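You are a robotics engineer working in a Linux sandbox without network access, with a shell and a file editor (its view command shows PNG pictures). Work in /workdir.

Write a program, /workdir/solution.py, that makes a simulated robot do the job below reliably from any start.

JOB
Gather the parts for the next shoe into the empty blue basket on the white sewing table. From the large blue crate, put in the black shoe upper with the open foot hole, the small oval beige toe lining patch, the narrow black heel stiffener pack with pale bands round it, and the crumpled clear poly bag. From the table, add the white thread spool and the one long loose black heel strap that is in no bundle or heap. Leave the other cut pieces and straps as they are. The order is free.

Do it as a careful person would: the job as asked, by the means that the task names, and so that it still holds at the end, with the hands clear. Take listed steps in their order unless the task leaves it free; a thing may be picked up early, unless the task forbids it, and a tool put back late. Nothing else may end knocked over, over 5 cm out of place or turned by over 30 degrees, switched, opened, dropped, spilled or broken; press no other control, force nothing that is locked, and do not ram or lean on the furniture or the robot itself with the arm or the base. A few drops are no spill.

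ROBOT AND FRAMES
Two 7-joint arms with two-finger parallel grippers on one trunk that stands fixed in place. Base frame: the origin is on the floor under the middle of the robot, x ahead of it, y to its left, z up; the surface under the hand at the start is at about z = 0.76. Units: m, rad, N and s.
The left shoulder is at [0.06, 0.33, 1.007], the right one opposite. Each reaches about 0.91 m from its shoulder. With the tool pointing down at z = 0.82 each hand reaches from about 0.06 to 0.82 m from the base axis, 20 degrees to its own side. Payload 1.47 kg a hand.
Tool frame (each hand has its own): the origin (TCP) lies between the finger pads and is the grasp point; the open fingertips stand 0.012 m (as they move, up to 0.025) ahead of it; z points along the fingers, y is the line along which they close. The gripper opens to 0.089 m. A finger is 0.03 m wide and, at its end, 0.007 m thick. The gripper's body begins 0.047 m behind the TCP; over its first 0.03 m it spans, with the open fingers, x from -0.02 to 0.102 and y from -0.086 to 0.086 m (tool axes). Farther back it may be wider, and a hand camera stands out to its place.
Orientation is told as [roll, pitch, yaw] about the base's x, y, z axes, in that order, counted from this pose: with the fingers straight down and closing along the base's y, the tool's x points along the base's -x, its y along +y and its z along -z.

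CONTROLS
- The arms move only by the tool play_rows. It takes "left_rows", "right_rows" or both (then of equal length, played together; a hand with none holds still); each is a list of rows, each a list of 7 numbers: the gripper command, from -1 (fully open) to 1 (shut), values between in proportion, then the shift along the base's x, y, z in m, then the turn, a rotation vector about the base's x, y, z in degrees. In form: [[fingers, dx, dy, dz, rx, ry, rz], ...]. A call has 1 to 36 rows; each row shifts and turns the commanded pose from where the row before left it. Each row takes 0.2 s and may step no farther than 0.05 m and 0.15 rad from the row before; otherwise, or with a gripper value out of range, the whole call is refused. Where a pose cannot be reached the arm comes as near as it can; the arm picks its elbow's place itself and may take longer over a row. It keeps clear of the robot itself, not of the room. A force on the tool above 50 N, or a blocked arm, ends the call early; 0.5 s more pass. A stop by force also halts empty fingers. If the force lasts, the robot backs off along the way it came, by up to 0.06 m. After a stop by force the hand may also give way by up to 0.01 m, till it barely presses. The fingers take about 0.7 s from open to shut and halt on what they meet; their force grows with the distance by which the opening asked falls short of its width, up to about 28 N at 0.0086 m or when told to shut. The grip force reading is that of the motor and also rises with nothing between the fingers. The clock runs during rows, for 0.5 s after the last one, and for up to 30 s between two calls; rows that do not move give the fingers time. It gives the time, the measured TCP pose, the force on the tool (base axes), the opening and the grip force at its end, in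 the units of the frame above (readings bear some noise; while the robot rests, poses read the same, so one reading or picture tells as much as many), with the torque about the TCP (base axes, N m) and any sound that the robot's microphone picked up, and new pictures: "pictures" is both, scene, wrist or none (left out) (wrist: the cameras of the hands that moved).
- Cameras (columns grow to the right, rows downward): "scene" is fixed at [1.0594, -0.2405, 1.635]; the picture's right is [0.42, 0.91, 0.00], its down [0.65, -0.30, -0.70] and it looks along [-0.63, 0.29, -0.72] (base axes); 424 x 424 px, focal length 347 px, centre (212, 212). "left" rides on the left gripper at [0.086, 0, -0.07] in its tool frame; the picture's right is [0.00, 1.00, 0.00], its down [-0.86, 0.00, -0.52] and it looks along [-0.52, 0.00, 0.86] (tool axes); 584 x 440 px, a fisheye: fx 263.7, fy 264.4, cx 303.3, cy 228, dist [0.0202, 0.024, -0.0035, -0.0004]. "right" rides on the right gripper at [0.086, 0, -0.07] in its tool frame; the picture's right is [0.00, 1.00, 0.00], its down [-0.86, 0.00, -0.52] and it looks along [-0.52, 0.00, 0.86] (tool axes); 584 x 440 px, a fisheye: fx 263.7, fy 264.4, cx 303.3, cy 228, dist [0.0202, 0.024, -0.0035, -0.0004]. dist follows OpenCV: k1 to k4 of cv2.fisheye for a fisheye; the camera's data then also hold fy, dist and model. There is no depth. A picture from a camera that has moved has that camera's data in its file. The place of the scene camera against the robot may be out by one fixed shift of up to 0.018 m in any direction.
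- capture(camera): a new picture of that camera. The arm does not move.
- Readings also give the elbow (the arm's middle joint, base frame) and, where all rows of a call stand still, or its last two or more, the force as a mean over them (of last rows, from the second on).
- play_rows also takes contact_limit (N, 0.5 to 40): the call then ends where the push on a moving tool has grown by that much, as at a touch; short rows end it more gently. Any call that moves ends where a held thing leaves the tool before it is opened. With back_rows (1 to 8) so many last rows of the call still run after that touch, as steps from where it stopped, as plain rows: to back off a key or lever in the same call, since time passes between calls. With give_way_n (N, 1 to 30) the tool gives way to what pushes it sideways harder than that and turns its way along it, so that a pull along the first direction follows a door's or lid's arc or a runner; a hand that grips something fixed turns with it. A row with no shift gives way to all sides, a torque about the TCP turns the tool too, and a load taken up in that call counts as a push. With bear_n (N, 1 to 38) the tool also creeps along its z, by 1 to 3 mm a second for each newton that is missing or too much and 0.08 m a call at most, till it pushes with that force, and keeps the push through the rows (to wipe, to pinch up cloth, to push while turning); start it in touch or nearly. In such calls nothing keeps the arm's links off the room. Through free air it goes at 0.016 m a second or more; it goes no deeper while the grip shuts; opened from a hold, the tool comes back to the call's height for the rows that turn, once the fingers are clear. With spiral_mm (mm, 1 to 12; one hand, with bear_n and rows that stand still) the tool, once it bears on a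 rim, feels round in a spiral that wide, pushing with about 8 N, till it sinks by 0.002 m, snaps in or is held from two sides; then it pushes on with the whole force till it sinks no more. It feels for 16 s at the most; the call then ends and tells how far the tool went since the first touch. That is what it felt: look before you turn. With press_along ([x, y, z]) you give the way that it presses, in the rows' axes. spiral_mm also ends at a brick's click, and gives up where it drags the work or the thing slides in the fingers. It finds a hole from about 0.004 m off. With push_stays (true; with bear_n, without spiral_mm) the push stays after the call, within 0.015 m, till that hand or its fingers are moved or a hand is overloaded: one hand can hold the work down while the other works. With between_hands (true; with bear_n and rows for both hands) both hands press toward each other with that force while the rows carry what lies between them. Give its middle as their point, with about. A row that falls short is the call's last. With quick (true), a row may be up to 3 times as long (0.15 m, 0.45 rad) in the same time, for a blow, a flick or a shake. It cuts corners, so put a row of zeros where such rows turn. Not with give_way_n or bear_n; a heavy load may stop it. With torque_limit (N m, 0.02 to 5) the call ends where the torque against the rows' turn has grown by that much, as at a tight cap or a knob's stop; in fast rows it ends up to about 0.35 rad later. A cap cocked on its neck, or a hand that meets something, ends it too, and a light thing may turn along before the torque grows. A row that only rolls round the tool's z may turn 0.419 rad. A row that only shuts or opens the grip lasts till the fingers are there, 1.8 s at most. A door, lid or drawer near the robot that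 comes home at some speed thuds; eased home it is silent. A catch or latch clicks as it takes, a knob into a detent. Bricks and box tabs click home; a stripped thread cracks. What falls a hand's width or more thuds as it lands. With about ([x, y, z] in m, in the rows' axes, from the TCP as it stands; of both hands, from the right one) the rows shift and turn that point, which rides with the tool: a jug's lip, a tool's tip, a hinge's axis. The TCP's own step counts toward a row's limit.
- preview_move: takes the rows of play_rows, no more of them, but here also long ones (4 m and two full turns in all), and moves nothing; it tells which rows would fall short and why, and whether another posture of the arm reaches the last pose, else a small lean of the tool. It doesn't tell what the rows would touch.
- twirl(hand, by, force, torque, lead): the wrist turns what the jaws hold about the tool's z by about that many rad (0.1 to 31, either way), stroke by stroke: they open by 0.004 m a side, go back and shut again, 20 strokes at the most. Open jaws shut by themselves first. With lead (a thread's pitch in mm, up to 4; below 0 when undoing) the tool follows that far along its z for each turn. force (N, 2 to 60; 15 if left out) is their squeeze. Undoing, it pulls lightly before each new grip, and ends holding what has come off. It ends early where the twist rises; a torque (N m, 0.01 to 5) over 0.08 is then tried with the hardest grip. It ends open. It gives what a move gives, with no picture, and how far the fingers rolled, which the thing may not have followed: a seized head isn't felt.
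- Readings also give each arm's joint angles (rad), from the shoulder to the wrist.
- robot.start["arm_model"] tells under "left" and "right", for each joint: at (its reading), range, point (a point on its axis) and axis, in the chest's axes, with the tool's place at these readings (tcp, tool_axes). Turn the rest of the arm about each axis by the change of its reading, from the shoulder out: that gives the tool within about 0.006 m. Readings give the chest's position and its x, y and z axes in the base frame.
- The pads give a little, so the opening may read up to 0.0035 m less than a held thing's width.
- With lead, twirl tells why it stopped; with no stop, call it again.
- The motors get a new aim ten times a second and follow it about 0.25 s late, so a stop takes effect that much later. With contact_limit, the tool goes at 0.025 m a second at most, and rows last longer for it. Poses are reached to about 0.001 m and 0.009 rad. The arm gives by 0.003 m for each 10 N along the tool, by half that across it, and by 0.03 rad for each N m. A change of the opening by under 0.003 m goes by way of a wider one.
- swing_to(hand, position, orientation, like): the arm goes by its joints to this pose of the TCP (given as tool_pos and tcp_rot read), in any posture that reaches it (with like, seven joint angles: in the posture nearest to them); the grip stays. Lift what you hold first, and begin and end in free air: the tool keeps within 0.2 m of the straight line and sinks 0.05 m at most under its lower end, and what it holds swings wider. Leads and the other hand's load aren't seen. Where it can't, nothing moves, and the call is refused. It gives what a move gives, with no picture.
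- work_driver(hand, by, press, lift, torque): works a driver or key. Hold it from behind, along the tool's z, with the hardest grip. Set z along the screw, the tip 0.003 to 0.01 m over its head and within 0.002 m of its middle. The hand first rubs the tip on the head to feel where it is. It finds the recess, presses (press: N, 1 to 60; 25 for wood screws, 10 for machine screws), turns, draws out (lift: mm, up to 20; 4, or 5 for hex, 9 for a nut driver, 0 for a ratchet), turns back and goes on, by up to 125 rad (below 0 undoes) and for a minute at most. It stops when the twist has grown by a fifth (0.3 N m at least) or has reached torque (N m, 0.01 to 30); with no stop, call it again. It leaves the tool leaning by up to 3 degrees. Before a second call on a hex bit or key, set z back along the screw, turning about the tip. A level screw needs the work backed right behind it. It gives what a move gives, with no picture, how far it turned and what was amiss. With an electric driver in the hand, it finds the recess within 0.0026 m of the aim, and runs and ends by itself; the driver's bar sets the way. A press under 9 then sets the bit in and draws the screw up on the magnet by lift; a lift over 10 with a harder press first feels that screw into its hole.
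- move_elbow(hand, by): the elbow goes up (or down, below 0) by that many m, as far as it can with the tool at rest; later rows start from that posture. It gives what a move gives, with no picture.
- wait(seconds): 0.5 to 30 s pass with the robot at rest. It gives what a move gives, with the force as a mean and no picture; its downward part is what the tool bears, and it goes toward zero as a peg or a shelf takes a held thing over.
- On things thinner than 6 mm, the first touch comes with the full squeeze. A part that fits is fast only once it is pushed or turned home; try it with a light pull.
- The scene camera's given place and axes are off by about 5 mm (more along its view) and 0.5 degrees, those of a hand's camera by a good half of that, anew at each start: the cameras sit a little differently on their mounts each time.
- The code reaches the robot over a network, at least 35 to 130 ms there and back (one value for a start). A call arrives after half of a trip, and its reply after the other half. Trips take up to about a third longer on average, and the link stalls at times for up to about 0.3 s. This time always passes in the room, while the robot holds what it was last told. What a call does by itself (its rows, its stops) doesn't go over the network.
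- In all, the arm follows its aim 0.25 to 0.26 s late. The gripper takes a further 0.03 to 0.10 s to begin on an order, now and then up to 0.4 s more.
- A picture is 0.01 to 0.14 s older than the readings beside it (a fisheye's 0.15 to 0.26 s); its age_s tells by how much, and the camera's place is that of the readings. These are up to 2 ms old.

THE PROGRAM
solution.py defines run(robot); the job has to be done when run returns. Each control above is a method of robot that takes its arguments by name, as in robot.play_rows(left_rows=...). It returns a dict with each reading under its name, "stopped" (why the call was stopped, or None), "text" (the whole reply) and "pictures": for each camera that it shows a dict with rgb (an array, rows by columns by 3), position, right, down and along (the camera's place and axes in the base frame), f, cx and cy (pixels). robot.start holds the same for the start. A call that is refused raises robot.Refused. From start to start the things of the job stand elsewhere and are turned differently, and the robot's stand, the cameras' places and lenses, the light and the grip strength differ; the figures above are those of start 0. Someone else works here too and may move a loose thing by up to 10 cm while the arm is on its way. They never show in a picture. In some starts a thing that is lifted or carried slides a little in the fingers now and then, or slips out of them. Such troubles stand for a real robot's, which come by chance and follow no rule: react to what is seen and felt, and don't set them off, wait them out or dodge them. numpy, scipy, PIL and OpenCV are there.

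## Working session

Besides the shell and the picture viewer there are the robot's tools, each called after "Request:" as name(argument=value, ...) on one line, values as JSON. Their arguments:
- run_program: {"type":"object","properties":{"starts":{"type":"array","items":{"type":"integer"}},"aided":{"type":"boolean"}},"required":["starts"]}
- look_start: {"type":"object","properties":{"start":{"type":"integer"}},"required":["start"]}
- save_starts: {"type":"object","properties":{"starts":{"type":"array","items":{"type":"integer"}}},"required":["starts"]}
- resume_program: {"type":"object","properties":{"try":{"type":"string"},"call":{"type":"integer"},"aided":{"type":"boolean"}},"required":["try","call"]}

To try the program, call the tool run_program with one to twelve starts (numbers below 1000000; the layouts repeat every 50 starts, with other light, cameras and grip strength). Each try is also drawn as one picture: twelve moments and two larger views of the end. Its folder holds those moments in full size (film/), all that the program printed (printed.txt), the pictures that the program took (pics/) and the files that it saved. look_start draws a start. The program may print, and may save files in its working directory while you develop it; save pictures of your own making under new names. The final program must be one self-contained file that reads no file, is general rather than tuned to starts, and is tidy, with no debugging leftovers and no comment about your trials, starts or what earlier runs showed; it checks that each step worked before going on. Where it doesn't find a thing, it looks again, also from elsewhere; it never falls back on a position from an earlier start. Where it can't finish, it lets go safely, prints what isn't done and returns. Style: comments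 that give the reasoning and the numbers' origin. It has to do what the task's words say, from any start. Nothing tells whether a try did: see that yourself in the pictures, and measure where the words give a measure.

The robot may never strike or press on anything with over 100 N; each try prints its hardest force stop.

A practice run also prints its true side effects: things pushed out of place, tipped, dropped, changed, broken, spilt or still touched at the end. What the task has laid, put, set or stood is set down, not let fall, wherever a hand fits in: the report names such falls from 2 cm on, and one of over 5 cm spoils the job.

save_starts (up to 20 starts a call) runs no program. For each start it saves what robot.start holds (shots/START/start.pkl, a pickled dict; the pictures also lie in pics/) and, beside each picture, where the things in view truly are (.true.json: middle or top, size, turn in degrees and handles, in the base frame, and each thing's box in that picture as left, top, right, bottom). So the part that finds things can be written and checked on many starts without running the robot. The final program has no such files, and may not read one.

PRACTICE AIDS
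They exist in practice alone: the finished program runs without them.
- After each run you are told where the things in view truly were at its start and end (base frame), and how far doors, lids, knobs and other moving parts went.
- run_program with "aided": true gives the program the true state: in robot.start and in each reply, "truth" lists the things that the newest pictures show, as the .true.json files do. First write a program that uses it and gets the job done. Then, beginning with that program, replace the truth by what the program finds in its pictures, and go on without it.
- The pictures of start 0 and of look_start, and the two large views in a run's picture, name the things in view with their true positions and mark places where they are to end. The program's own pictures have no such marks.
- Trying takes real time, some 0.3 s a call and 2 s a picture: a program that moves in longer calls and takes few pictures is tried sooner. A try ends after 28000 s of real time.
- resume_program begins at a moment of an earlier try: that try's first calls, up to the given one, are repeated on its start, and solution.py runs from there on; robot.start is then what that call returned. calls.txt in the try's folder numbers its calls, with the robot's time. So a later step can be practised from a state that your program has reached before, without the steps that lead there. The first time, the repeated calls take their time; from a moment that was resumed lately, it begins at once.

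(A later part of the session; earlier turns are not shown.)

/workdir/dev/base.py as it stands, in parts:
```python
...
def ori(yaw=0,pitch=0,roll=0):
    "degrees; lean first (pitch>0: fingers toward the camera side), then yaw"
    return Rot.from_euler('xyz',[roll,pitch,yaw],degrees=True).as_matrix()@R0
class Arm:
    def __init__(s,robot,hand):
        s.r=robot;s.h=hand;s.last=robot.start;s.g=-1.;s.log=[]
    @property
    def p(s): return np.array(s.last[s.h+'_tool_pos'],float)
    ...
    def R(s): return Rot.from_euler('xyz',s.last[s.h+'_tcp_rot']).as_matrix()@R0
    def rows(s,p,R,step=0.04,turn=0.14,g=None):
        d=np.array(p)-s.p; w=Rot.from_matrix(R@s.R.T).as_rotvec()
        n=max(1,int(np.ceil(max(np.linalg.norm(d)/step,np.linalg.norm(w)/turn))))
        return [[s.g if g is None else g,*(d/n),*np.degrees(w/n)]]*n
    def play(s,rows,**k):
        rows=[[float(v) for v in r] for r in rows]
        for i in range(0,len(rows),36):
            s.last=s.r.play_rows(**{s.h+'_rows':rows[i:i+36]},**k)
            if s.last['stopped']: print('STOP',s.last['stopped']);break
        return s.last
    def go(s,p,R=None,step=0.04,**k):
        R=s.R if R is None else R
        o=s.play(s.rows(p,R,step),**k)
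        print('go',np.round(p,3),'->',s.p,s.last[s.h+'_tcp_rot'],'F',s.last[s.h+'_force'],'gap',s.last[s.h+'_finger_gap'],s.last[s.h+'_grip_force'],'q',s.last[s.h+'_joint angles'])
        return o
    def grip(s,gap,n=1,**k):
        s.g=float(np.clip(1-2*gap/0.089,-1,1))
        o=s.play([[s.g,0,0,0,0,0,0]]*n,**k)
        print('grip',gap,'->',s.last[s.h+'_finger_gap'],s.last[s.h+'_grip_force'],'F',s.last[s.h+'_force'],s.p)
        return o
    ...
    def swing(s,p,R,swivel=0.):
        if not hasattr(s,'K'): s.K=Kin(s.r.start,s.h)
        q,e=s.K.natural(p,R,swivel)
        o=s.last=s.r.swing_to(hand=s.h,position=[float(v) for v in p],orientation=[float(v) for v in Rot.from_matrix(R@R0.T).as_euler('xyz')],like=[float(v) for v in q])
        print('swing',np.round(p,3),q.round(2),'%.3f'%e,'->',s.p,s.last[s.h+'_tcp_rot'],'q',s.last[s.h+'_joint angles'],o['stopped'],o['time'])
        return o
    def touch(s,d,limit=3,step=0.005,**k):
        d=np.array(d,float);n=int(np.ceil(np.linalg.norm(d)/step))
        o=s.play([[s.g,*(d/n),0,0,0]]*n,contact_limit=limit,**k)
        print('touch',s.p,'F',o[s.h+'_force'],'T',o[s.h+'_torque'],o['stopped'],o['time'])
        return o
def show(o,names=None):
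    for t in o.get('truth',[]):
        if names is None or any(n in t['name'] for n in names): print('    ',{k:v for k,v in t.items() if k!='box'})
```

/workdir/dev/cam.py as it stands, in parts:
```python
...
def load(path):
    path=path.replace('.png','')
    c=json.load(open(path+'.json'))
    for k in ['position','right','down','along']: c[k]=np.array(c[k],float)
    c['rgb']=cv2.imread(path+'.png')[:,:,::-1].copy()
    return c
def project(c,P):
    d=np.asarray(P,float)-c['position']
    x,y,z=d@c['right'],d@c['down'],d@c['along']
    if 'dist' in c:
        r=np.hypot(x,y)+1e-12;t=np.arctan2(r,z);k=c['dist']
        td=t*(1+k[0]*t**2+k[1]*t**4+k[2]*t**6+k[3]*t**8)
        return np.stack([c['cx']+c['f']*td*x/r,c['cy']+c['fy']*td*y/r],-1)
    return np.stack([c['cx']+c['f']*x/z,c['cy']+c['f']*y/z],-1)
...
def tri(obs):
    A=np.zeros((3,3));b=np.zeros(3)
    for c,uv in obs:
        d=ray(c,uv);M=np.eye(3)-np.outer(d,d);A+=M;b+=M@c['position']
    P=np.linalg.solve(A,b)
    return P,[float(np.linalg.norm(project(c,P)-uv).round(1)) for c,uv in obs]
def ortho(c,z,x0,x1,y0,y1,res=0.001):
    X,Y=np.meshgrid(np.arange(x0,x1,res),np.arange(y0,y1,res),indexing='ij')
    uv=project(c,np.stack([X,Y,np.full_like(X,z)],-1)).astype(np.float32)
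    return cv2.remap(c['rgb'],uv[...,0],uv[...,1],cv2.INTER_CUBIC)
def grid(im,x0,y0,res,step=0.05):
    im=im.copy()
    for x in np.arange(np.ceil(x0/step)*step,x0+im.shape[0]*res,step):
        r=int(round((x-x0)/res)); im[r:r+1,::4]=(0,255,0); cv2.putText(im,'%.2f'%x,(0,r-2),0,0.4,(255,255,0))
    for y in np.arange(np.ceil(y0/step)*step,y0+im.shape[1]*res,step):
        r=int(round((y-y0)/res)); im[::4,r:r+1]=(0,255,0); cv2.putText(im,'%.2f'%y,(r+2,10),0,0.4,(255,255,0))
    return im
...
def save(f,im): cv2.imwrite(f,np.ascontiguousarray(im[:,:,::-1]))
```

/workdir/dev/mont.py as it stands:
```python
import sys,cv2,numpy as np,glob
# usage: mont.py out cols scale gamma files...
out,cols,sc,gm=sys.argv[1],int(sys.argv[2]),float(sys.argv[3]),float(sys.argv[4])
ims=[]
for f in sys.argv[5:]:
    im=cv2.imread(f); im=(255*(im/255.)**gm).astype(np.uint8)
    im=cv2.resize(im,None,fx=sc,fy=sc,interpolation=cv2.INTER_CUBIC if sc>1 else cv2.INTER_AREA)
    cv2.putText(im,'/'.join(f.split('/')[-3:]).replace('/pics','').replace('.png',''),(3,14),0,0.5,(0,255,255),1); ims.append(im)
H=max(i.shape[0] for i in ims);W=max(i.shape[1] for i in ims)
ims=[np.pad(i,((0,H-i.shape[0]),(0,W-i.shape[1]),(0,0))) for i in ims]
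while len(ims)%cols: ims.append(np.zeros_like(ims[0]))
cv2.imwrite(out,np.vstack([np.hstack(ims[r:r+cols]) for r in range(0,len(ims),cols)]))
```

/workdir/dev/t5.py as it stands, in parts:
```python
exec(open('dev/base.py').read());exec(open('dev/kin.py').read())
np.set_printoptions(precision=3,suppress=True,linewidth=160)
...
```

Request:
run_program(starts=[0], aided=true)

```text
start 0: the program ran to its end; ended at 58 s after 39 calls; force stops 0; side effects: none; picture: runs/005_start0/film.png
truly, at the start (base frame, m): shoe upper middle [0.536, 0.453, 0.674]; blue basket middle [0.405, -0.254, 0.813], turned -9.0 degrees; toe lining patch middle [0.648, 0.244, 0.719]; black heel stiffener pack middle [0.679, 0.247, 0.689], turned -90.0 degrees; empty poly bag middle [0.78, 0.33, 0.676]; white thread spool middle [0.516, 0.049, 0.786], turned -105.0 degrees; long loose heel strap middle [0.616, -0.004, 0.761]; eye guard middle [0.673, -0.363, 0.988], turned to 0.0 degrees (shut 0.0, open 80.0)
truly, at the end (base frame, m): shoe upper middle [0.536, 0.453, 0.674]; blue basket middle [0.405, -0.254, 0.813], turned -9.0 degrees; toe lining patch middle [0.448, -0.242, 0.767]; black heel stiffener pack middle [0.679, 0.247, 0.689], turned -90.0 degrees; empty poly bag middle [0.78, 0.33, 0.676]; white thread spool middle [0.516, 0.049, 0.786], turned -105.0 degrees; long loose heel strap middle [0.427, -0.261, 0.771]; eye guard middle [0.673, -0.363, 0.988], turned to 0.0 degrees (shut 0.0, open 80.0); presser lifter middle [0.633, -0.458, 1.034], turned to -0.0 degrees (shut 0.0, open 60.0); presser roller middle [0.722, -0.356, 0.944], turned to 0.0 degrees (shut 0.0, open 360.0); bobbin slide plate middle [0.722, -0.4, 0.928], slid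 to 0.0 (shut 0.0, open 0.031); banded heel strap middle [0.72, -0.143, 0.773]; pink-lined heel strap middle [0.733, -0.146, 0.776]; pink-lined heel strap middle [0.734, -0.152, 0.773]; pink-lined heel strap middle [0.745, -0.158, 0.776]; banded heel strap middle [0.752, -0.156, 0.773]
truly, parts that move: eye guard turns from 0 (shut) to 80 (open) degrees: 0 at the start, 0 to 0 on the way, 0 at the end; stitch length dial turns from -60 (shut) to 60 (open) degrees: 0 at the start, 0 to 0 on the way, 0 at the end; green sew key slides from 0 (shut) to 2 (open) mm: -0 at the start, -0 to -0 on the way, -0 at the end; presser lifter turns from 0 (shut) to 60 (open) degrees: -0 at the start, -0 to -0 on the way, -0 at the end; speed dial turns from -60 (shut) to 60 (open) degrees: -60 at the start, -60 to -60 on the way, -60 at the end; pre-tension knob turns from -60 (shut) to 60 (open) degrees: 0 at the start, 0 to 0 on the way, 0 at the end; thread tension knob turns from -60 (shut) to 60 (open) degrees: 0 at the start, 0 to 0 on the way, 0 at the end; power switch slides from 0 (shut) to 16 (open) mm: 16 at the start, 16 to 16 on the way, 16 at the end
o [ 0.42 -0.26  0.82] -> [ 0.4251 -0.2612  0.8229] [-0.003, 0.0, 0.002] F [-0.8, 0.1, -0.3] gap 0.0034 28.4 q [1.016, 0.974, 0.002, 0.988, 0.002, 1.176, -2.122]
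STOP stopped in row 8 (left hand): the force on the tool changed by as much as was asked; the commanded pose now lies on the row's line, as far along as the tool got
touch [ 0.4246 -0.2618  0.7924] F [0.2, -0.4, 1.0] T [0.0, 0.0, 0.03] stopped in row 8 (left hand): the force on the tool changed by as much as was asked; the commanded pose now lies on the row's line, as far along as the tool got 55.0
     {'name': 'toe lining patch', 'centre': [0.449, -0.258, 0.767], 'corners': [[0.498, -0.282, 0.768], [0.489, -0.228, 0.768], [0.402, -0.234, 0.765], [0.405, -0.286, 0.767]], 'top_z': 0.771}
     {'name': 'long loose heel strap', 'centre': [0.426, -0.267, 0.776], 'corners': [[0.5, -0.257, 0.779], [0.5, -0.257, 0.779], [0.357, -0.293, 0.773], [0.36, -0.295, 0.79]], 'top_z': 0.79}
   wall 164 sim 55.0
grip 0.04 -> 0.0398 0.0 F [0.8, -0.7, -0.6] [ 0.4246 -0.2618  0.7924]
go [ 0.42 -0.26  0.98] -> [ 0.422  -0.2603  0.9621] [-0.002, 0.002, 0.002] F [0.1, -0.2, 0.0] gap 0.0398 0.0 q [1.014, 1.066, 0.026, 0.419, -0.021, 1.656, -2.114]
     {'name': 'toe lining patch', 'centre': [0.448, -0.242, 0.767], 'corners': [[0.497, -0.267, 0.766], [0.489, -0.214, 0.766], [0.403, -0.218, 0.765], [0.404, -0.27, 0.765]], 'top_z': 0.773}
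     {'name': 'long loose heel strap', 'centre': [0.427, -0.261, 0.771], 'corners': [[0.5, -0.256, 0.77], [0.499, -0.247, 0.773], [0.357, -0.283, 0.765], [0.366, -0.297, 0.765]], 'top_z': 0.777}
   wall 174 sim 58.1
time: 58.1
left_tool_pos: [0.422, -0.2603, 0.9621]
left_tcp_rot: [-0.002, 0.002, 0.002]
left_force: [0.1, -0.2, 0.0]
left_torque: [-0.01, 0.0, -0.02]
left_finger_gap: 0.0398
left_grip_force: 0.0
left_joint angles: [1.014, 1.066, 0.026, 0.419, -0.021, 1.656, -2.114]
left_elbow: [0.2073, 0.0912, 1.1022]
left hand out of reach, approached as far as the arm can: row 5 (row 5: the arm is stretched; short by 0.015 m and 0.0 rad)
right_tool_pos: [0.25, -0.5798, 1.1499]
right_tcp_rot: [0.0, -0.005, 0.002]
right_force: [-0.4, 0.9, -0.6]
right_torque: [0.02, 0.03, 0.04]
right_finger_gap: 0.0889
right_grip_force: 0.2
right_joint angles: [-0.918, -0.508, -0.003, 1.988, 0.002, 1.66, 2.218]
right_elbow: [-0.0001, -0.2533, 1.2885]
left joints allow a turn about the tool's z of: [0.873, -5.236]
chest position: [0.0, 0.0001, 1.007]
chest axes: [[1.0, 0.0, 0.0], [0.0, 1.0, 0.0], [0.0, 0.0, 1.0]]
```

```bash
cd /workdir; D=$(ls -d runs/* | tail -1); echo $D; cut -c1-240 $D/printed.txt | grep -v ^STOP;  python3 dev/mont.py viz/a.png 4 0.8 0.8 $(ls $D/pics/*_left.png | tail -n +2)
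```

```text
runs/005_start0
swing [ 0.25 -0.58  1.15] [-0.92 -0.51  0.    1.99 -0.    1.66  2.22] 0.000 -> [ 0.2499 -0.5797  1.1503] [0.0, -0.005, 0.002] q [-0.918, -0.508, -0.003, 1.988, 0.002, 1.66, 2.218] None 6.2
swing [0.648 0.244 0.85 ] [ 0.14  0.53  0.    1.66 -0.    0.95 -3.  ] 0.000 -> [0.6479 0.244  0.85  ] [0.002, -0.002, 0.0] q [0.119, 0.532, 0.033, 1.66, -0.023, 0.948, -2.983] None 8.8
grip 0.04 -> 0.0401 0.0 F [0.4, 0.4, -0.1] [0.6477 0.2437 0.85  ]
go [0.648 0.244 0.76 ] -> [0.6467 0.2435 0.76  ] [0.0, -0.002, 0.0] F [0.1, 0.0, 0.7] gap 0.0401 0.1 q [0.11, 0.679, 0.044, 1.705, -0.042, 0.756, -2.969]
touch [0.6481 0.2444 0.7445] F [0.3, 1.1, 0.5] T [-0.01, 0.01, 0.01] stopped in row 5 (left hand): the force on the tool changed by as much as was asked; the commanded pose now lies on the row's line, as far along as the tool got 12.9
     {'name': 'toe lining patch', 'centre': [0.648, 0.243, 0.719], 'corners': [[0.698, 0.216, 0.719], [0.691, 0.272, 0.719], [0.601, 0.268, 0.719], [0.602, 0.216, 0.719]], 'top_z': 0.72}
   wall 20 sim 12.9
pinch [0.6486 0.243  0.7452] [-0.2, -0.5, 3.8] 0.0025 28.1 None
     {'name': 'toe lining patch', 'centre': [0.648, 0.243, 0.724], 'corners': [[0.697, 0.254, 0.722], [0.598, 0.256, 0.733], [0.596, 0.237, 0.725], [0.693, 0.222, 0.72]], 'top_z': 0.735}
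     {'name': 'black heel stiffener pack', 'centre': [0.679, 0.247, 0.689], 'size': [0.066, 0.19, 0.06], 'yaw': -90.0, 'tilt': 0, 'foot_top_z': [0.659, 0.719]}
     {'name': 'black insole board pack', 'centre': [0.626, 0.45, 0.617], 'size': [0.445, 0.3, 0.083], 'yaw': -90.0, 'tilt': 0, 'foot_top_z': [0.576, 0.659]}
   wall 32 sim 15.8
go [0.648 0.244 0.8  ] -> [0.644  0.2469 0.7946] [0.005, 0.004, -0.002] F [-0.9, 0.7, 0.4] gap 0.0025 28.0 q [0.028, 0.613, 0.134, 1.707, -0.11, 0.833, -2.93]
     {'name': 'toe lining patch', 'centre': [0.644, 0.246, 0.77], 'corners': [[0.698, 0.237, 0.773], [0.692, 0.26, 0.771], [0.6, 0.263, 0.77], [0.594, 0.233, 0.775]], 'top_z': 0.786}
     {'name': 'black heel stiffener pack', 'centre': [0.679, 0.247, 0.689], 'size': [0.066, 0.19, 0.06], 'yaw': -90.0, 'tilt': 0, 'foot_top_z': [0.659, 0.719]}
     {'name': 'black insole board pack', 'centre': [0.626, 0.45, 0.617], 'size': [0.445, 0.3, 0.083], 'yaw': -90.0, 'tilt': 0, 'foot_top_z': [0.576, 0.659]}
   wall 38 sim 17.0
go [0.648 0.244 0.95 ] -> [0.6511 0.2423 0.9487] [0.005, 0.002, -0.002] F [0.5, -0.6, 0.1] gap 0.0025 27.5 q [0.012, 0.457, 0.176, 1.491, -0.087, 1.204, -2.943]
go [0.55 0.1  0.98] -> [0.5513 0.1011 0.9851] [-0.005, -0.003, 0.0] F [-0.3, 1.0, -0.2] gap 0.0025 28.4 q [0.176, 0.234, 0.29, 1.709, -0.068, 1.203, -2.658]
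go [ 0.45 -0.26  0.98] -> [ 0.456  -0.232   0.9779] [-0.002, -0.002, 0.0] F [-0.4, 0.5, 0.2] gap 0.0025 27.5 q [0.902, 1.047, 0.251, 0.417, -0.22, 1.686, -2.138]
     {'name': 'toe lining patch', 'centre': [0.456, -0.232, 0.953], 'corners': [[0.511, -0.242, 0.956], [0.504, -0.219, 0.954], [0.412, -0.215, 0.953], [0.407, -0.246, 0.958]], 'top_z': 0.968}
   wall 68 sim 25.2
go [ 0.45 -0.26  0.82] -> [ 0.4486 -0.2621  0.8217] [-0.004, -0.003, 0.0] F [0.1, -0.1, -0.4] gap 0.0025 28.5 q [0.874, 1.082, 0.269, 0.82, -0.25, 1.26, -2.061]
touch [ 0.4484 -0.2604  0.7903] F [0.9, 0.4, 0.3] T [-0.03, 0.01, -0.03] stopped in row 8 (left hand): the force on the tool changed by as much as was asked; the commanded pose now lies on the row's line, as far along as the tool got 29.8
     {'name': 'toe lining patch', 'centre': [0.448, -0.261, 0.769], 'corners': [[0.503, -0.271, 0.769], [0.497, -0.249, 0.767], [0.397, -0.25, 0.775], [0.398, -0.272, 0.771]], 'top_z': 0.78}
   wall 85 sim 29.8
grip 0.04 -> 0.0407 0.1 F [-0.2, 0.6, 1.3] [ 0.4485 -0.2605  0.7893]
go [ 0.45 -0.26  0.98] -> [ 0.448  -0.2602  0.9161] [-0.004, -0.003, 0.0] F [0.5, -0.2, -0.4] gap 0.0407 0.1 q [0.922, 1.115, 0.271, 0.482, -0.244, 1.557, -2.094]
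     {'name': 'toe lining patch', 'centre': [0.449, -0.26, 0.77], 'corners': [[0.497, -0.283, 0.769], [0.488, -0.231, 0.768], [0.403, -0.238, 0.77], [0.406, -0.287, 0.768]], 'top_z': 0.778}
   wall 97 sim 33.7
go [ 0.62  -0.004  0.95 ] -> [ 0.6236 -0.0016  0.9485] [-0.006, 0.002, 0.087] F [-0.6, 0.1, 0.3] gap 0.0407 0.0 q [0.363, 0.703, 0.278, 1.115, -0.178, 1.342, -2.438]
grip 0.035 -> 0.0351 0.1 F [0.3, -0.6, -0.3] [ 0.624  -0.0014  0.9486]
go [ 0.62  -0.004  0.8  ] -> [ 0.6179 -0.0054  0.8031] [0.0, 0.002, 0.089] F [0.5, -0.3, 0.9] gap 0.0351 0.0 q [0.356, 0.819, 0.265, 1.349, -0.225, 1.005, -2.391]
touch [ 0.6172 -0.0053  0.7845] F [-0.6, -0.2, 0.6] T [0.03, 0.01, -0.03] stopped in row 6 (left hand): the force on the tool changed by as much as was asked; the commanded pose now lies on the row's line, as far along as the tool got 40.0
     {'name': 'long loose heel strap', 'centre': [0.616, -0.004, 0.761], 'corners': [[0.696, -0.002, 0.761], [0.696, 0.008, 0.761], [0.536, -0.006, 0.761], [0.538, -0.023, 0.761]], 'top_z': 0.761}
   wall 109 sim 40.0
pinch [ 0.6173 -0.0057  0.7872] [0.1, -1.1, 2.3] 0.0034 27.7 None
     {'name': 'long loose heel strap', 'centre': [0.62, -0.011, 0.769], 'corners': [[0.693, 0.008, 0.773], [0.692, 0.01, 0.763], [0.555, -0.046, 0.769], [0.555, -0.046, 0.769]], 'top_z': 0.785}
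   wall 118 sim 42.5
go [ 0.62  -0.004  0.85 ] -> [ 0.6205 -0.0046  0.8482] [0.0, 0.002, 0.091] F [-0.1, -0.3, 1.4] gap 0.0034 27.6 q [0.346, 0.768, 0.284, 1.302, -0.218, 1.103, -2.398]
     {'name': 'long loose heel strap', 'centre': [0.624, -0.012, 0.829], 'corners': [[0.698, -0.002, 0.83], [0.697, 0.0, 0.82], [0.558, -0.045, 0.829], [0.558, -0.045, 0.829]], 'top_z': 0.845}
   wall 125 sim 43.9
go [ 0.62  -0.004  0.98 ] -> [ 0.6202 -0.002   0.9798] [0.0, 0.002, 0.091] F [0.2, -1.2, -0.5] gap 0.0034 27.7 q [0.358, 0.7, 0.311, 1.035, -0.199, 1.433, -2.424]
go [0.55 0.1  0.98] -> [0.5492 0.0998 0.9822] [0.003, -0.003, 0.001] F [0.1, 0.3, -0.1] gap 0.0034 27.9 q [0.134, 0.239, 0.346, 1.714, -0.091, 1.201, -2.637]
go [ 0.42 -0.26  0.98] -> [ 0.4165 -0.2597  0.9766] [-0.005, 0.0, 0.003] F [0.6, -0.2, 0.2] gap 0.0034 27.7 q [1.028, 1.068, -0.009, 0.374, 0.009, 1.695, -2.114]
     {'name': 'toe lining patch', 'centre': [0.449, -0.26, 0.77], 'corners': [[0.497, -0.283, 0.769], [0.488, -0.231, 0.768], [0.403, -0.238, 0.77], [0.406, -0.287, 0.768]], 'top_z': 0.778}
     {'name': 'long loose heel strap', 'centre': [0.419, -0.268, 0.957], 'corners': [[0.493, -0.268, 0.957], [0.493, -0.266, 0.948], [0.351, -0.294, 0.957], [0.351, -0.294, 0.957]], 'top_z': 0.974}
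   wall 150 sim 51.2
go [ 0.42 -0.26  0.82] -> [ 0.4251 -0.2612  0.8229] [-0.003, 0.0, 0.002] F [-0.8, 0.1, -0.3] gap 0.0034 28.4 q [1.016, 0.974, 0.002, 0.988, 0.002, 1.176, -2.122]
touch [ 0.4246 -0.2618  0.7924] F [0.2, -0.4, 1.0] T [0.0, 0.0, 0.03] stopped in row 8 (left hand): the force on the tool changed by as much as was asked; the commanded pose now lies on the row's line, as far along as the tool got 55.0
     {'name': 'toe lining patch', 'centre': [0.449, -0.258, 0.767], 'corners': [[0.498, -0.282, 0.768], [0.489, -0.228, 0.768], [0.402, -0.234, 0.765], [0.405, -0.286, 0.767]], 'top_z': 0.771}
     {'name': 'long loose heel strap', 'centre': [0.426, -0.267, 0.776], 'corners': [[0.5, -0.257, 0.779], [0.5, -0.257, 0.779], [0.357, -0.293, 0.773], [0.36, -0.295, 0.79]], 'top_z': 0.79}
   wall 164 sim 55.0
grip 0.04 -> 0.0398 0.0 F [0.8, -0.7, -0.6] [ 0.4246 -0.2618  0.7924]
go [ 0.42 -0.26  0.98] -> [ 0.422  -0.2603  0.9621] [-0.002, 0.002, 0.002] F [0.1, -0.2, 0.0] gap 0.0398 0.0 q [1.014, 1.066, 0.026, 0.419, -0.021, 1.656, -2.114]
     {'name': 'toe lining patch', 'centre': [0.448, -0.242, 0.767], 'corners': [[0.497, -0.267, 0.766], [0.489, -0.214, 0.766], [0.403, -0.218, 0.765], [0.404, -0.27, 0.765]], 'top_z': 0.773}
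     {'name': 'long loose heel strap', 'centre': [0.427, -0.261, 0.771], 'corners': [[0.5, -0.256, 0.77], [0.499, -0.247, 0.773], [0.357, -0.283, 0.765], [0.366, -0.297, 0.765]], 'top_z': 0.777}
   wall 174 sim 58.1
time: 58.1
left_tool_pos: [0.422, -0.2603, 0.9621]
left_tcp_rot: [-0.002, 0.002, 0.002]
left_force: [0.1, -0.2, 0.0]
left_torque: [-0.01, 0.0, -0.02]
left_finger_gap: 0.0398
left_grip_force: 0.0
left_joint angles: [1.014, 1.066, 0.026, 0.419, -0.021, 1.656, -2.114]
left_elbow: [0.2073, 0.0912, 1.1022]
left hand out of reach, approached as far as the arm can: row 5 (row 5: the arm is stretched; short by 0.015 m and 0.0 rad)
right_tool_pos: [0.25, -0.5798, 1.1499]
right_tcp_rot: [0.0, -0.005, 0.002]
right_force: [-0.4, 0.9, -0.6]
right_torque: [0.02, 0.03, 0.04]
right_finger_gap: 0.0889
right_grip_force: 0.2
right_joint angles: [-0.918, -0.508, -0.003, 1.988, 0.002, 1.66, 2.218]
right_elbow: [-0.0001, -0.2533, 1.2885]
left joints allow a turn about the tool's z of: [0.873, -5.236]
chest position: [0.0, 0.0001, 1.007]
chest axes: [[1.0, 0.0, 0.0], [0.0, 1.0, 0.0], [0.0, 0.0, 1.0]]
```

View /workdir/viz/a.png

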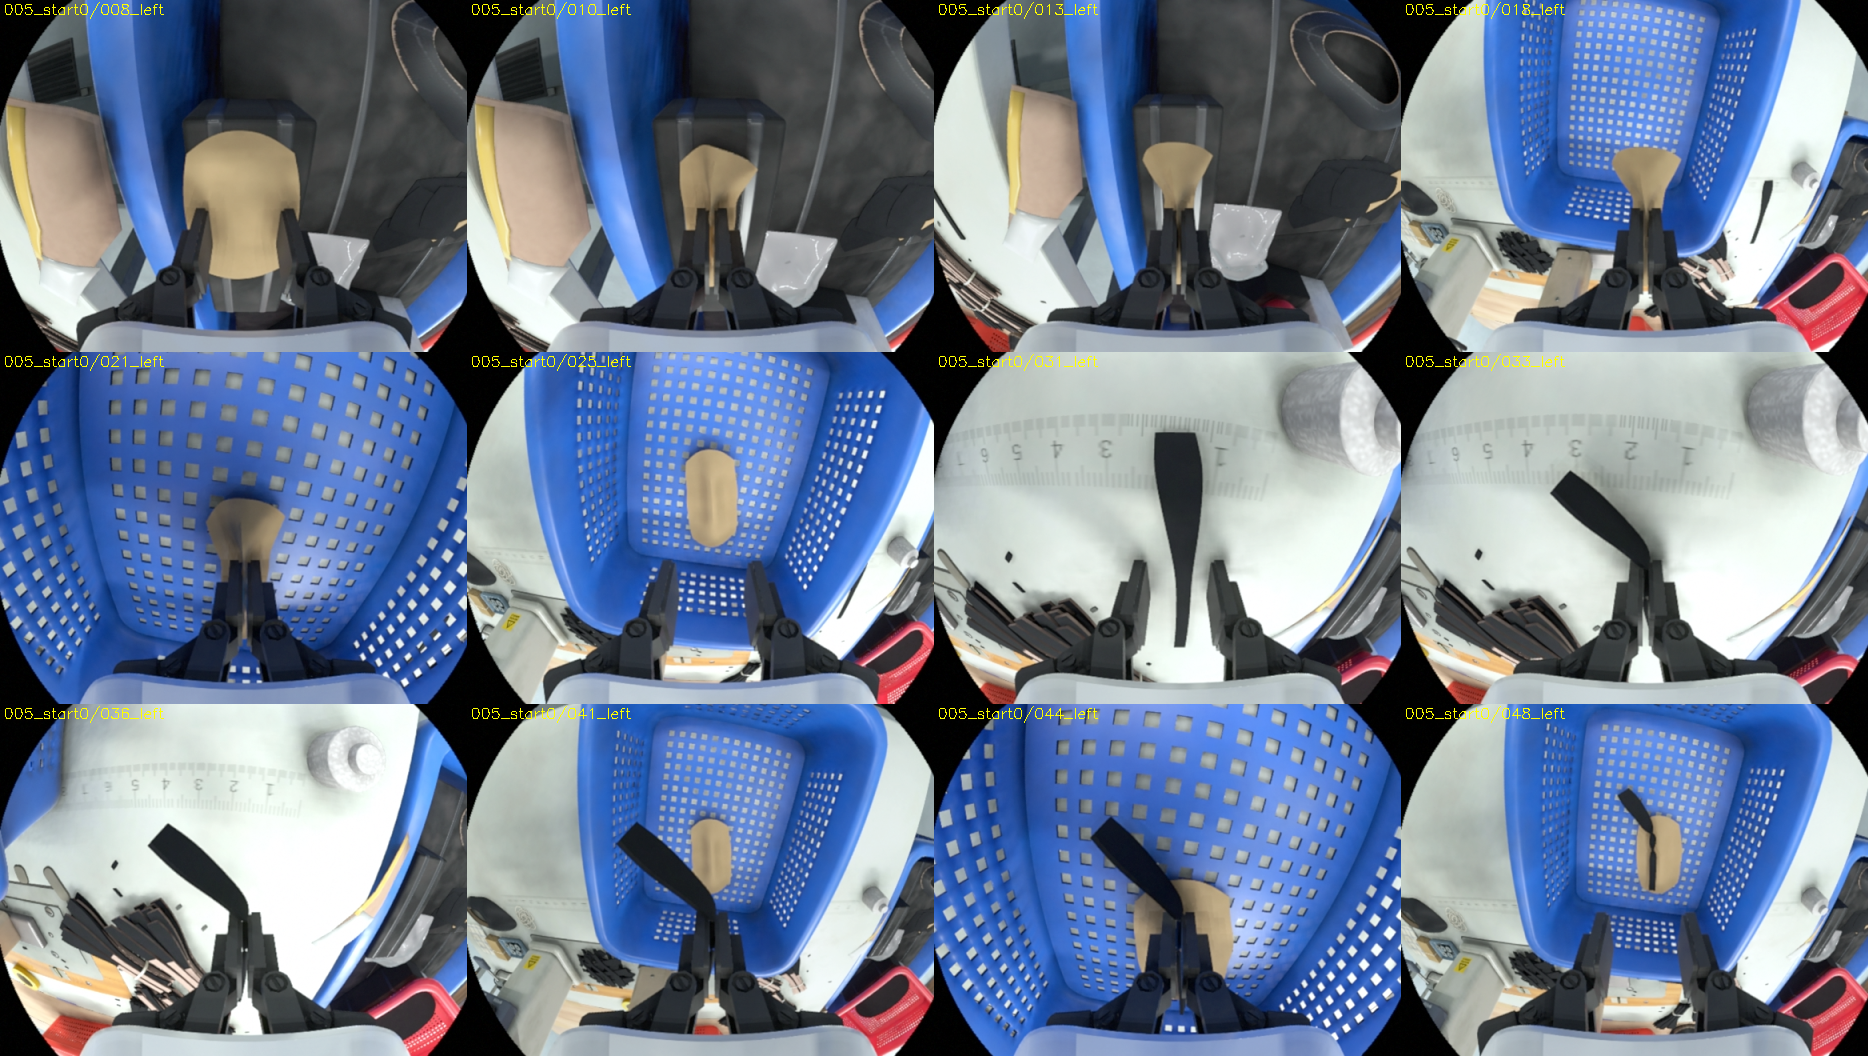

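```bash
cd /workdir; cat > dev/t7.py <<'E'
from cam import *
import glob
P='runs/003_start0/pics/'
C={k:load(P+'%03d_left'%k) for k in [3,7,10,14,17,20,24,27,30,34,37,41,44]}
D={k:load('runs/004_start0/pics/%03d_left'%k) for k in [22,59,62]}
def a(k,u,v,ox=0,oy=0): return (C[k],np.array([(u-ox)/1.5,(v-oy)/1.5]))
def b(k,u,v,ox=0): return (D[k],np.array([(u-ox)/1.1,v/1.1]))
print('white1',tri([a(37,167,963,0,660),b(22,204,37),b(59,1186,101,642),b(62,1866,241,1284),a(44,1422,991,876,660)]))
print('white2',tri([a(37,211,1000,0,660),b(22,180,75),b(59,1155,53,642),b(62,1843,201,1284),a(44,1452,1017,876,660)]))
print('white3',tri([a(37,270,908,0,660),b(22,254,135),b(59,1059,129,642),b(62,1727,278,1284)]))
print('beige',tri([a(37,307,748,0,660),b(22,364,159),b(59,1009,243,642),b(62,1662,355,1284)]))
print('yel2',tri([a(37,205,890,0,660),b(22,263,79),b(59,1126,162,642)]))
# red basket: carve
X,Y,Z=np.meshgrid(np.arange(0.70,0.95,0.004),np.arange(0.18,0.55,0.004),np.arange(0.68,0.90,0.005),indexing='ij')
Pts=np.stack([X,Y,Z],-1).reshape(-1,3); ok=np.ones(len(Pts),bool); seen=np.zeros(len(Pts))
views=list(C.values())+[D[22]]
for i in [2,3,4,6,8,9,11,0,5,10]:
    c=load(f'shots/{i}/pics/000_scene'); T={t['name']:t for t in json.load(open(f'shots/{i}/pics/000_left.true.json'))['things']}
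    off=np.r_[np.array(T['black heel stiffener pack']['centre'][:2])-[0.679,0.247],0]; c['position']=c['position']-off; views.append(c)
for c in views:
    im=c['rgb'].astype(int); red=((im[...,0]-im[...,1]>50)&(im[...,0]>1.6*im[...,1])).astype(np.uint8)
    n,l,st,_=cv2.connectedComponentsWithStats(red); 
    m=np.zeros_like(red)
    for j in range(1,n):
        if st[j,4]>300: cv2.fillConvexPoly(m,cv2.convexHull(np.argwhere(l==j)[:,::-1].astype(np.int32)),1)
    m=cv2.dilate(m,np.ones((3,3),np.uint8) if 'dist' in c else np.ones((7,7),np.uint8))
    valid=np.ones_like(m)
    if 'dist' in c: valid[270:,:225]=0;valid[270:,385:]=0;valid[395:]=0
    uv=np.round(project(c,Pts)).astype(int); ins=(uv[:,0]>=0)&(uv[:,0]<m.shape[1])&(uv[:,1]>=0)&(uv[:,1]<m.shape[0])
    uv[~ins]=0; v=ins&(valid[uv[:,1],uv[:,0]]>0)
    ok&=~v|(m[uv[:,1],uv[:,0]]>0); seen+=v
Q=Pts[ok&(seen>4)]
for z in np.arange(0.68,0.90,0.01):
    q=Q[abs(Q[:,2]-z)<0.002]
    if len(q): print('%.2f'%z,q[q[:,0].argmin()].round(3),[ (q[abs(q[:,1]-y)<0.003][:,0].min().round(3).item() if (abs(q[:,1]-y)<0.003).any() else None) for y in (0.24,0.28,0.32,0.36,0.40,0.44)])
c=load('runs/005_start0/pics/025_left'); c2=load('runs/005_start0/pics/048_left')
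save('viz/a.png',np.hstack([grid(ortho(c,z,0.2,0.62,-0.45,-0.07,0.0007),0.2,-0.45,0.0007) for z in (0.765,0.867)]+[grid(ortho(C[20],0.68,0.45,0.744,0.33,0.60,0.00049),0.45,0.33,0.00049,0.02)[:600]]))
E
python3 dev/t7.py
```

```text
white1 (array([0.69133299, 0.07721193, 0.76287963]), [3.8, 2.0, 3.4, 3.8, 2.2])
white2 (array([0.71424278, 0.1033166 , 0.76278432]), [3.1, 3.8, 3.5, 1.0, 1.4])
white3 (array([0.66243557, 0.15328792, 0.75024933]), [2.7, 2.2, 2.0, 4.1])
beige (array([0.57649161, 0.1779876 , 0.73190338]), [3.6, 2.0, 3.0, 2.7])
yel2 (array([0.6483889 , 0.11292684, 0.75617516]), [5.8, 2.2, 7.4])
0.69 [0.94  0.344 0.69 ] [None, None, None, 0.944, 0.948, None]
0.70 [0.92  0.344 0.7  ] [None, None, None, 0.92, 0.92, None]
0.71 [0.9  0.34 0.71] [None, None, 0.932, 0.9, 0.9, None]
0.72 [0.876 0.36  0.72 ] [None, None, 0.904, 0.876, 0.88, 0.948]
0.73 [0.856 0.356 0.73 ] [None, None, 0.884, 0.856, 0.864, 0.924]
0.74 [0.836 0.36  0.74 ] [None, 0.932, 0.856, 0.836, 0.852, 0.908]
0.75 [0.82  0.332 0.75 ] [None, 0.916, 0.836, 0.824, 0.844, 0.904]
0.76 [0.8   0.332 0.76 ] [None, 0.896, 0.816, 0.812, 0.832, 0.896]
0.77 [0.796 0.332 0.77 ] [None, 0.876, 0.804, 0.804, 0.824, 0.856]
0.78 [0.788 0.344 0.78 ] [0.944, 0.864, 0.8, 0.796, 0.816, 0.848]
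0.79 [0.784 0.348 0.79 ] [None, 0.88, 0.804, 0.784, 0.808, 0.844]
0.80 [0.78  0.352 0.8  ] [None, 0.892, 0.816, 0.78, 0.804, 0.84]
0.81 [0.78  0.352 0.81 ] [None, 0.912, 0.836, 0.78, 0.8, 0.836]
0.82 [0.78  0.364 0.82 ] [None, 0.932, 0.848, 0.784, 0.792, 0.832]
0.83 [0.788 0.364 0.83 ] [None, 0.936, 0.864, 0.792, 0.788, 0.828]
0.84 [0.792 0.368 0.84 ] [None, 0.936, 0.88, 0.804, 0.792, 0.824]
0.85 [0.796 0.372 0.85 ] [None, 0.948, 0.9, 0.816, 0.8, 0.816]
0.86 [0.8  0.38 0.86] [None, None, 0.92, 0.836, 0.804, 0.812]
0.87 [0.804 0.384 0.87 ] [None, None, 0.92, 0.852, 0.808, 0.808]
0.88 [0.808 0.396 0.88 ] [None, None, 0.916, 0.868, 0.812, 0.812]
0.89 [0.812 0.396 0.89 ] [None, None, 0.924, 0.884, 0.816, 0.816]
```

View /workdir/viz/a.png

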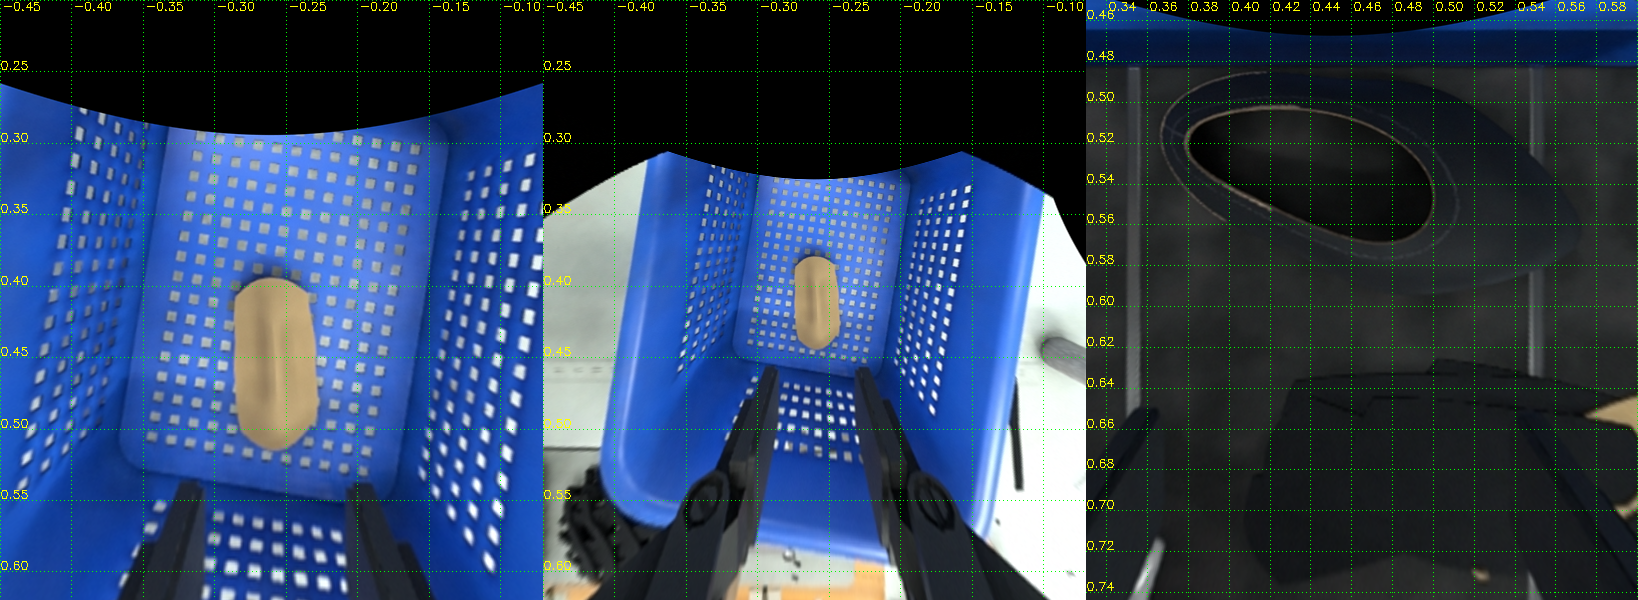

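```bash
cd /workdir; python3 - <<'E'
s=open('dev/base.py').read()
s=s.replace("s.g=-1.;s.log=[]","s.g=-1.;s.log=[];s.cp=s.p;s.cR=s.R")
s=s.replace("d=np.array(p)-s.p; w=Rot.from_matrix(R@s.R.T).as_rotvec()","d=np.array(p)-s.cp; w=Rot.from_matrix(R@s.cR.T).as_rotvec()")
s=s.replace("""            if s.last['stopped']: print('STOP',s.last['stopped']);break
""","""            for r in rows[i:i+36]: s.cp=s.cp+r[1:4]; s.cR=Rot.from_rotvec(np.radians(r[4:])).as_matrix()@s.cR
            if s.last['stopped'] or 'out of reach' in s.last['text'] or 'bear_n' in k:
                if 'contact_limit' not in k: print('STOP',s.last['stopped'],[l for l in s.last['text'].split('\\n') if 'reach' in l])
                s.cp=s.p;s.cR=s.R;break
""")
s=s.replace("R=s.R if R is None else R","R=s.cR if R is None else R")
s=s.replace("        print('swing'","        s.cp=np.array(p,float);s.cR=R\n        print('swing'")
s=s.replace("o['stopped'],o['time'])\n        return o\ndef show","bool(o['stopped']),o['time'])\n        return o\ndef show")
open('dev/base.py','w').write(s)
E
cat dev/base.py dev/kin.py > solution.py; cat >> solution.py <<'E'
import time
def run(robot):
    t0=time.time()
    L=Arm(robot,'left');Rr=Arm(robot,'right')
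    Rr.swing((0.25,-0.58,1.15),ori(0,0))
    def look(n):
        o=robot.capture(camera='left'); show(o,n); print('   wall %.0f sim %s'%(time.time()-t0,L.last['time']))
    def pinch(b):
        L.g=1
        L.play([[1,0,0,0,0,0,0]]*6,bear_n=b); print('pinch',L.p,L.last['left_force'],L.last['left_finger_gap'],L.last['left_grip_force'],L.last['stopped'])
    def weigh():
        o=robot.wait(seconds=1.0); print('weigh',o['left_force'],o['left_torque'],o['left_finger_gap'])
    def put(p,yaw,n,pi=-10):
        L.go((0.55,0.1,0.98),ori(yaw,pi),step=0.03)
        L.go((p[0],p[1],0.95),ori(yaw,pi),step=0.03); look(n)
        L.go((p[0],p[1],p[2]+0.02));L.touch((0,0,-0.07),2); look(n); L.grip(p[3],2)
        L.go((p[0],p[1],0.95)); look(n)
    weigh()
    # pack with the patch on it
    L.swing((0.715,0.247,0.82),ori(0,0),0.3); 
    L.go((0.715,0.2575,0.75)); look(['pack']); L.touch((0,0,-0.03),4); look(['stiffener'])
    L.touch((0,0.01,0),6);
    L.touch((0,0,-0.02),4); look(['stiffener'])
    L.grip(0.05,2); look(['stiffener','bag'])
    L.go((0.715,0.265,0.80),step=0.02); weigh(); look(['stiffener','bag','patch'])
    L.go((0.70,0.265,0.95))
    put((0.44,-0.20,0.83,0.085),-9,['stiffener','patch'],0)
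    # upper
    L.go((0.55,0.3,0.95),ori(74,0)); L.grip(0.055)
    L.go((0.572,0.452,0.85));L.go((0.572,0.452,0.73)); look(['upper']); L.touch((0,0,-0.06)); look(['upper'])
    pinch(2); look(['upper'])
    L.go((0.572,0.452,0.80),step=0.02); weigh(); look(['upper'])
    L.go((0.572,0.40,0.98))
    put((0.40,-0.33,0.82,0.04),-9,['upper'])
    # bag
    L.go((0.62,0.3,0.95),ori(5,-20)); L.grip(0.07)
    L.go((0.70,0.33,0.80)); L.go((0.73,0.33,0.74)); look(['bag']); L.touch((0.015,0,-0.06)); look(['bag'])
    L.grip(0,2); look(['bag'])
    L.go((0.70,0.33,0.74),step=0.02);L.go((0.66,0.33,0.85),step=0.02); weigh(); look(['bag'])
    L.go((0.62,0.3,0.98))
    put((0.40,-0.28,0.86,0.07),-9,['bag','upper','stiffener','patch'],-20)
E
```

```text
(no output)
```

Request:
run_program(starts=[0], aided=true)

```text
start 0: the program ran to its end; ended at 104 s after 70 calls; force stops 0; side effects: basket done was pushed out of place; picture: runs/006_start0/film.png
truly, at the start (base frame, m): shoe upper middle [0.536, 0.453, 0.674]; blue basket middle [0.405, -0.254, 0.813], turned -9.0 degrees; toe lining patch middle [0.648, 0.244, 0.719]; black heel stiffener pack middle [0.679, 0.247, 0.689], turned -90.0 degrees; empty poly bag middle [0.78, 0.33, 0.676]; white thread spool middle [0.516, 0.049, 0.786], turned -105.0 degrees; long loose heel strap middle [0.616, -0.004, 0.761]; eye guard middle [0.673, -0.363, 0.988], turned to 0.0 degrees (shut 0.0, open 80.0)
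truly, at the end (base frame, m): shoe upper middle [0.465, -0.036, 0.849]; blue basket middle [0.462, -0.188, 0.813], turned 19.0 degrees; toe lining patch middle [0.379, -0.056, 0.82]; black heel stiffener pack middle [0.41, -0.047, 0.79], turned -71.0 degrees; empty poly bag middle [0.43, -0.275, 0.782]; white thread spool middle [0.516, 0.049, 0.786], turned -105.0 degrees; long loose heel strap middle [0.616, -0.004, 0.761]; eye guard middle [0.673, -0.363, 0.988], turned to 0.0 degrees (shut 0.0, open 80.0); presser lifter middle [0.633, -0.458, 1.034], turned to -0.0 degrees (shut 0.0, open 60.0); presser roller middle [0.722, -0.356, 0.944], turned to 0.0 degrees (shut 0.0, open 360.0); needle bar middle [0.722, -0.362, 1.016], slid to 0.0 (shut 0.0, open 0.032); bobbin slide plate middle [0.722, -0.4, 0.928], slid to 0.0 (shut 0.0, open 0.031); presser bar middle [0.738, -0.354, 0.994], slid to -0.0 (shut 0.0, open 0.013); banded heel strap middle [0.72, -0.143, 0.773]; pink-lined heel strap middle [0.733, -0.146, 0.776]; pink-lined heel strap middle [0.734, -0.152, 0.773]
truly, parts that move: eye guard turns from 0 (shut) to 80 (open) degrees: 0 at the start, 0 to 0 on the way, 0 at the end; stitch length dial turns from -60 (shut) to 60 (open) degrees: 0 at the start, 0 to 0 on the way, 0 at the end; green sew key slides from 0 (shut) to 2 (open) mm: -0 at the start, -0 to -0 on the way, -0 at the end; presser lifter turns from 0 (shut) to 60 (open) degrees: -0 at the start, -0 to -0 on the way, -0 at the end; speed dial turns from -60 (shut) to 60 (open) degrees: -60 at the start, -60 to -60 on the way, -60 at the end; pre-tension knob turns from -60 (shut) to 60 (open) degrees: 0 at the start, 0 to 0 on the way, 0 at the end; thread tension knob turns from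 -60 (shut) to 60 (open) degrees: 0 at the start, 0 to 0 on the way, 0 at the end; power switch slides from 0 (shut) to 16 (open) mm: 16 at the start, 16 to 16 on the way, 16 at the end
e': 'toe lining patch', 'centre': [0.379, -0.056, 0.82], 'corners': [[0.435, -0.064, 0.82], [0.408, -0.014, 0.82], [0.326, -0.049, 0.82], [0.345, -0.098, 0.82]], 'top_z': 0.82}
     {'name': 'black heel stiffener pack', 'centre': [0.41, -0.047, 0.79], 'size': [0.066, 0.19, 0.06], 'yaw': -71.0, 'tilt': 0, 'foot_top_z': [0.76, 0.82]}
     {'name': 'empty poly bag', 'centre': [0.434, -0.277, 0.935], 'corners': [[0.491, -0.233, 0.943], [0.385, -0.251, 0.925], [0.372, -0.281, 0.932], [0.486, -0.323, 0.935]], 'top_z': 0.973}
   wall 382 sim 95.8
go [ 0.4  -0.28  0.88] -> [ 0.4014 -0.2812  0.8778] [0.002, -0.351, -0.155] F [0.4, 0.1, 0.2] gap 0.002 9.3 q [0.728, 0.859, 0.667, 1.255, -0.899, 1.117, -1.737]
touch [ 0.3983 -0.2809  0.8312] F [-0.2, 0.7, 0.3] T [-0.01, 0.02, 0.02] True 100.7
     {'name': 'shoe upper', 'centre': [0.465, -0.036, 0.849], 'corners': [[0.541, -0.008, 0.867], [0.397, -0.003, 0.806], [0.4, -0.056, 0.867], [0.562, -0.093, 0.814]], 'top_z': 0.876}
     {'name': 'toe lining patch', 'centre': [0.379, -0.056, 0.82], 'corners': [[0.435, -0.064, 0.82], [0.408, -0.014, 0.82], [0.326, -0.049, 0.82], [0.345, -0.098, 0.82]], 'top_z': 0.82}
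     {'name': 'black heel stiffener pack', 'centre': [0.41, -0.047, 0.79], 'size': [0.066, 0.19, 0.06], 'yaw': -71.0, 'tilt': 0, 'foot_top_z': [0.76, 0.82]}
     {'name': 'empty poly bag', 'centre': [0.432, -0.275, 0.818], 'corners': [[0.496, -0.292, 0.81], [0.487, -0.224, 0.81], [0.385, -0.252, 0.805], [0.376, -0.289, 0.81]], 'top_z': 0.858}
   wall 418 sim 100.7
grip 0.07 -> 0.0702 0.0 F [-0.3, 0.0, 0.8] [ 0.3984 -0.2799  0.8319]
go [ 0.4  -0.28  0.95] -> [ 0.4019 -0.2784  0.9496] [0.002, -0.349, -0.155] F [0.2, -0.8, 0.1] gap 0.0702 0.1 q [0.726, 0.796, 0.717, 1.164, -0.85, 1.253, -1.81]
     {'name': 'shoe upper', 'centre': [0.465, -0.036, 0.849], 'corners': [[0.54, -0.008, 0.867], [0.396, -0.003, 0.806], [0.4, -0.056, 0.867], [0.561, -0.093, 0.814]], 'top_z': 0.877}
     {'name': 'toe lining patch', 'centre': [0.379, -0.056, 0.82], 'corners': [[0.435, -0.064, 0.82], [0.408, -0.014, 0.82], [0.326, -0.049, 0.82], [0.345, -0.098, 0.82]], 'top_z': 0.82}
     {'name': 'black heel stiffener pack', 'centre': [0.41, -0.047, 0.79], 'size': [0.066, 0.19, 0.06], 'yaw': -71.0, 'tilt': 0, 'foot_top_z': [0.76, 0.82]}
     {'name': 'empty poly bag', 'centre': [0.43, -0.275, 0.782], 'corners': [[0.498, -0.282, 0.8], [0.449, -0.201, 0.786], [0.377, -0.274, 0.776], [0.386, -0.313, 0.774]], 'top_z': 0.819}
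   wall 436 sim 103.5
```

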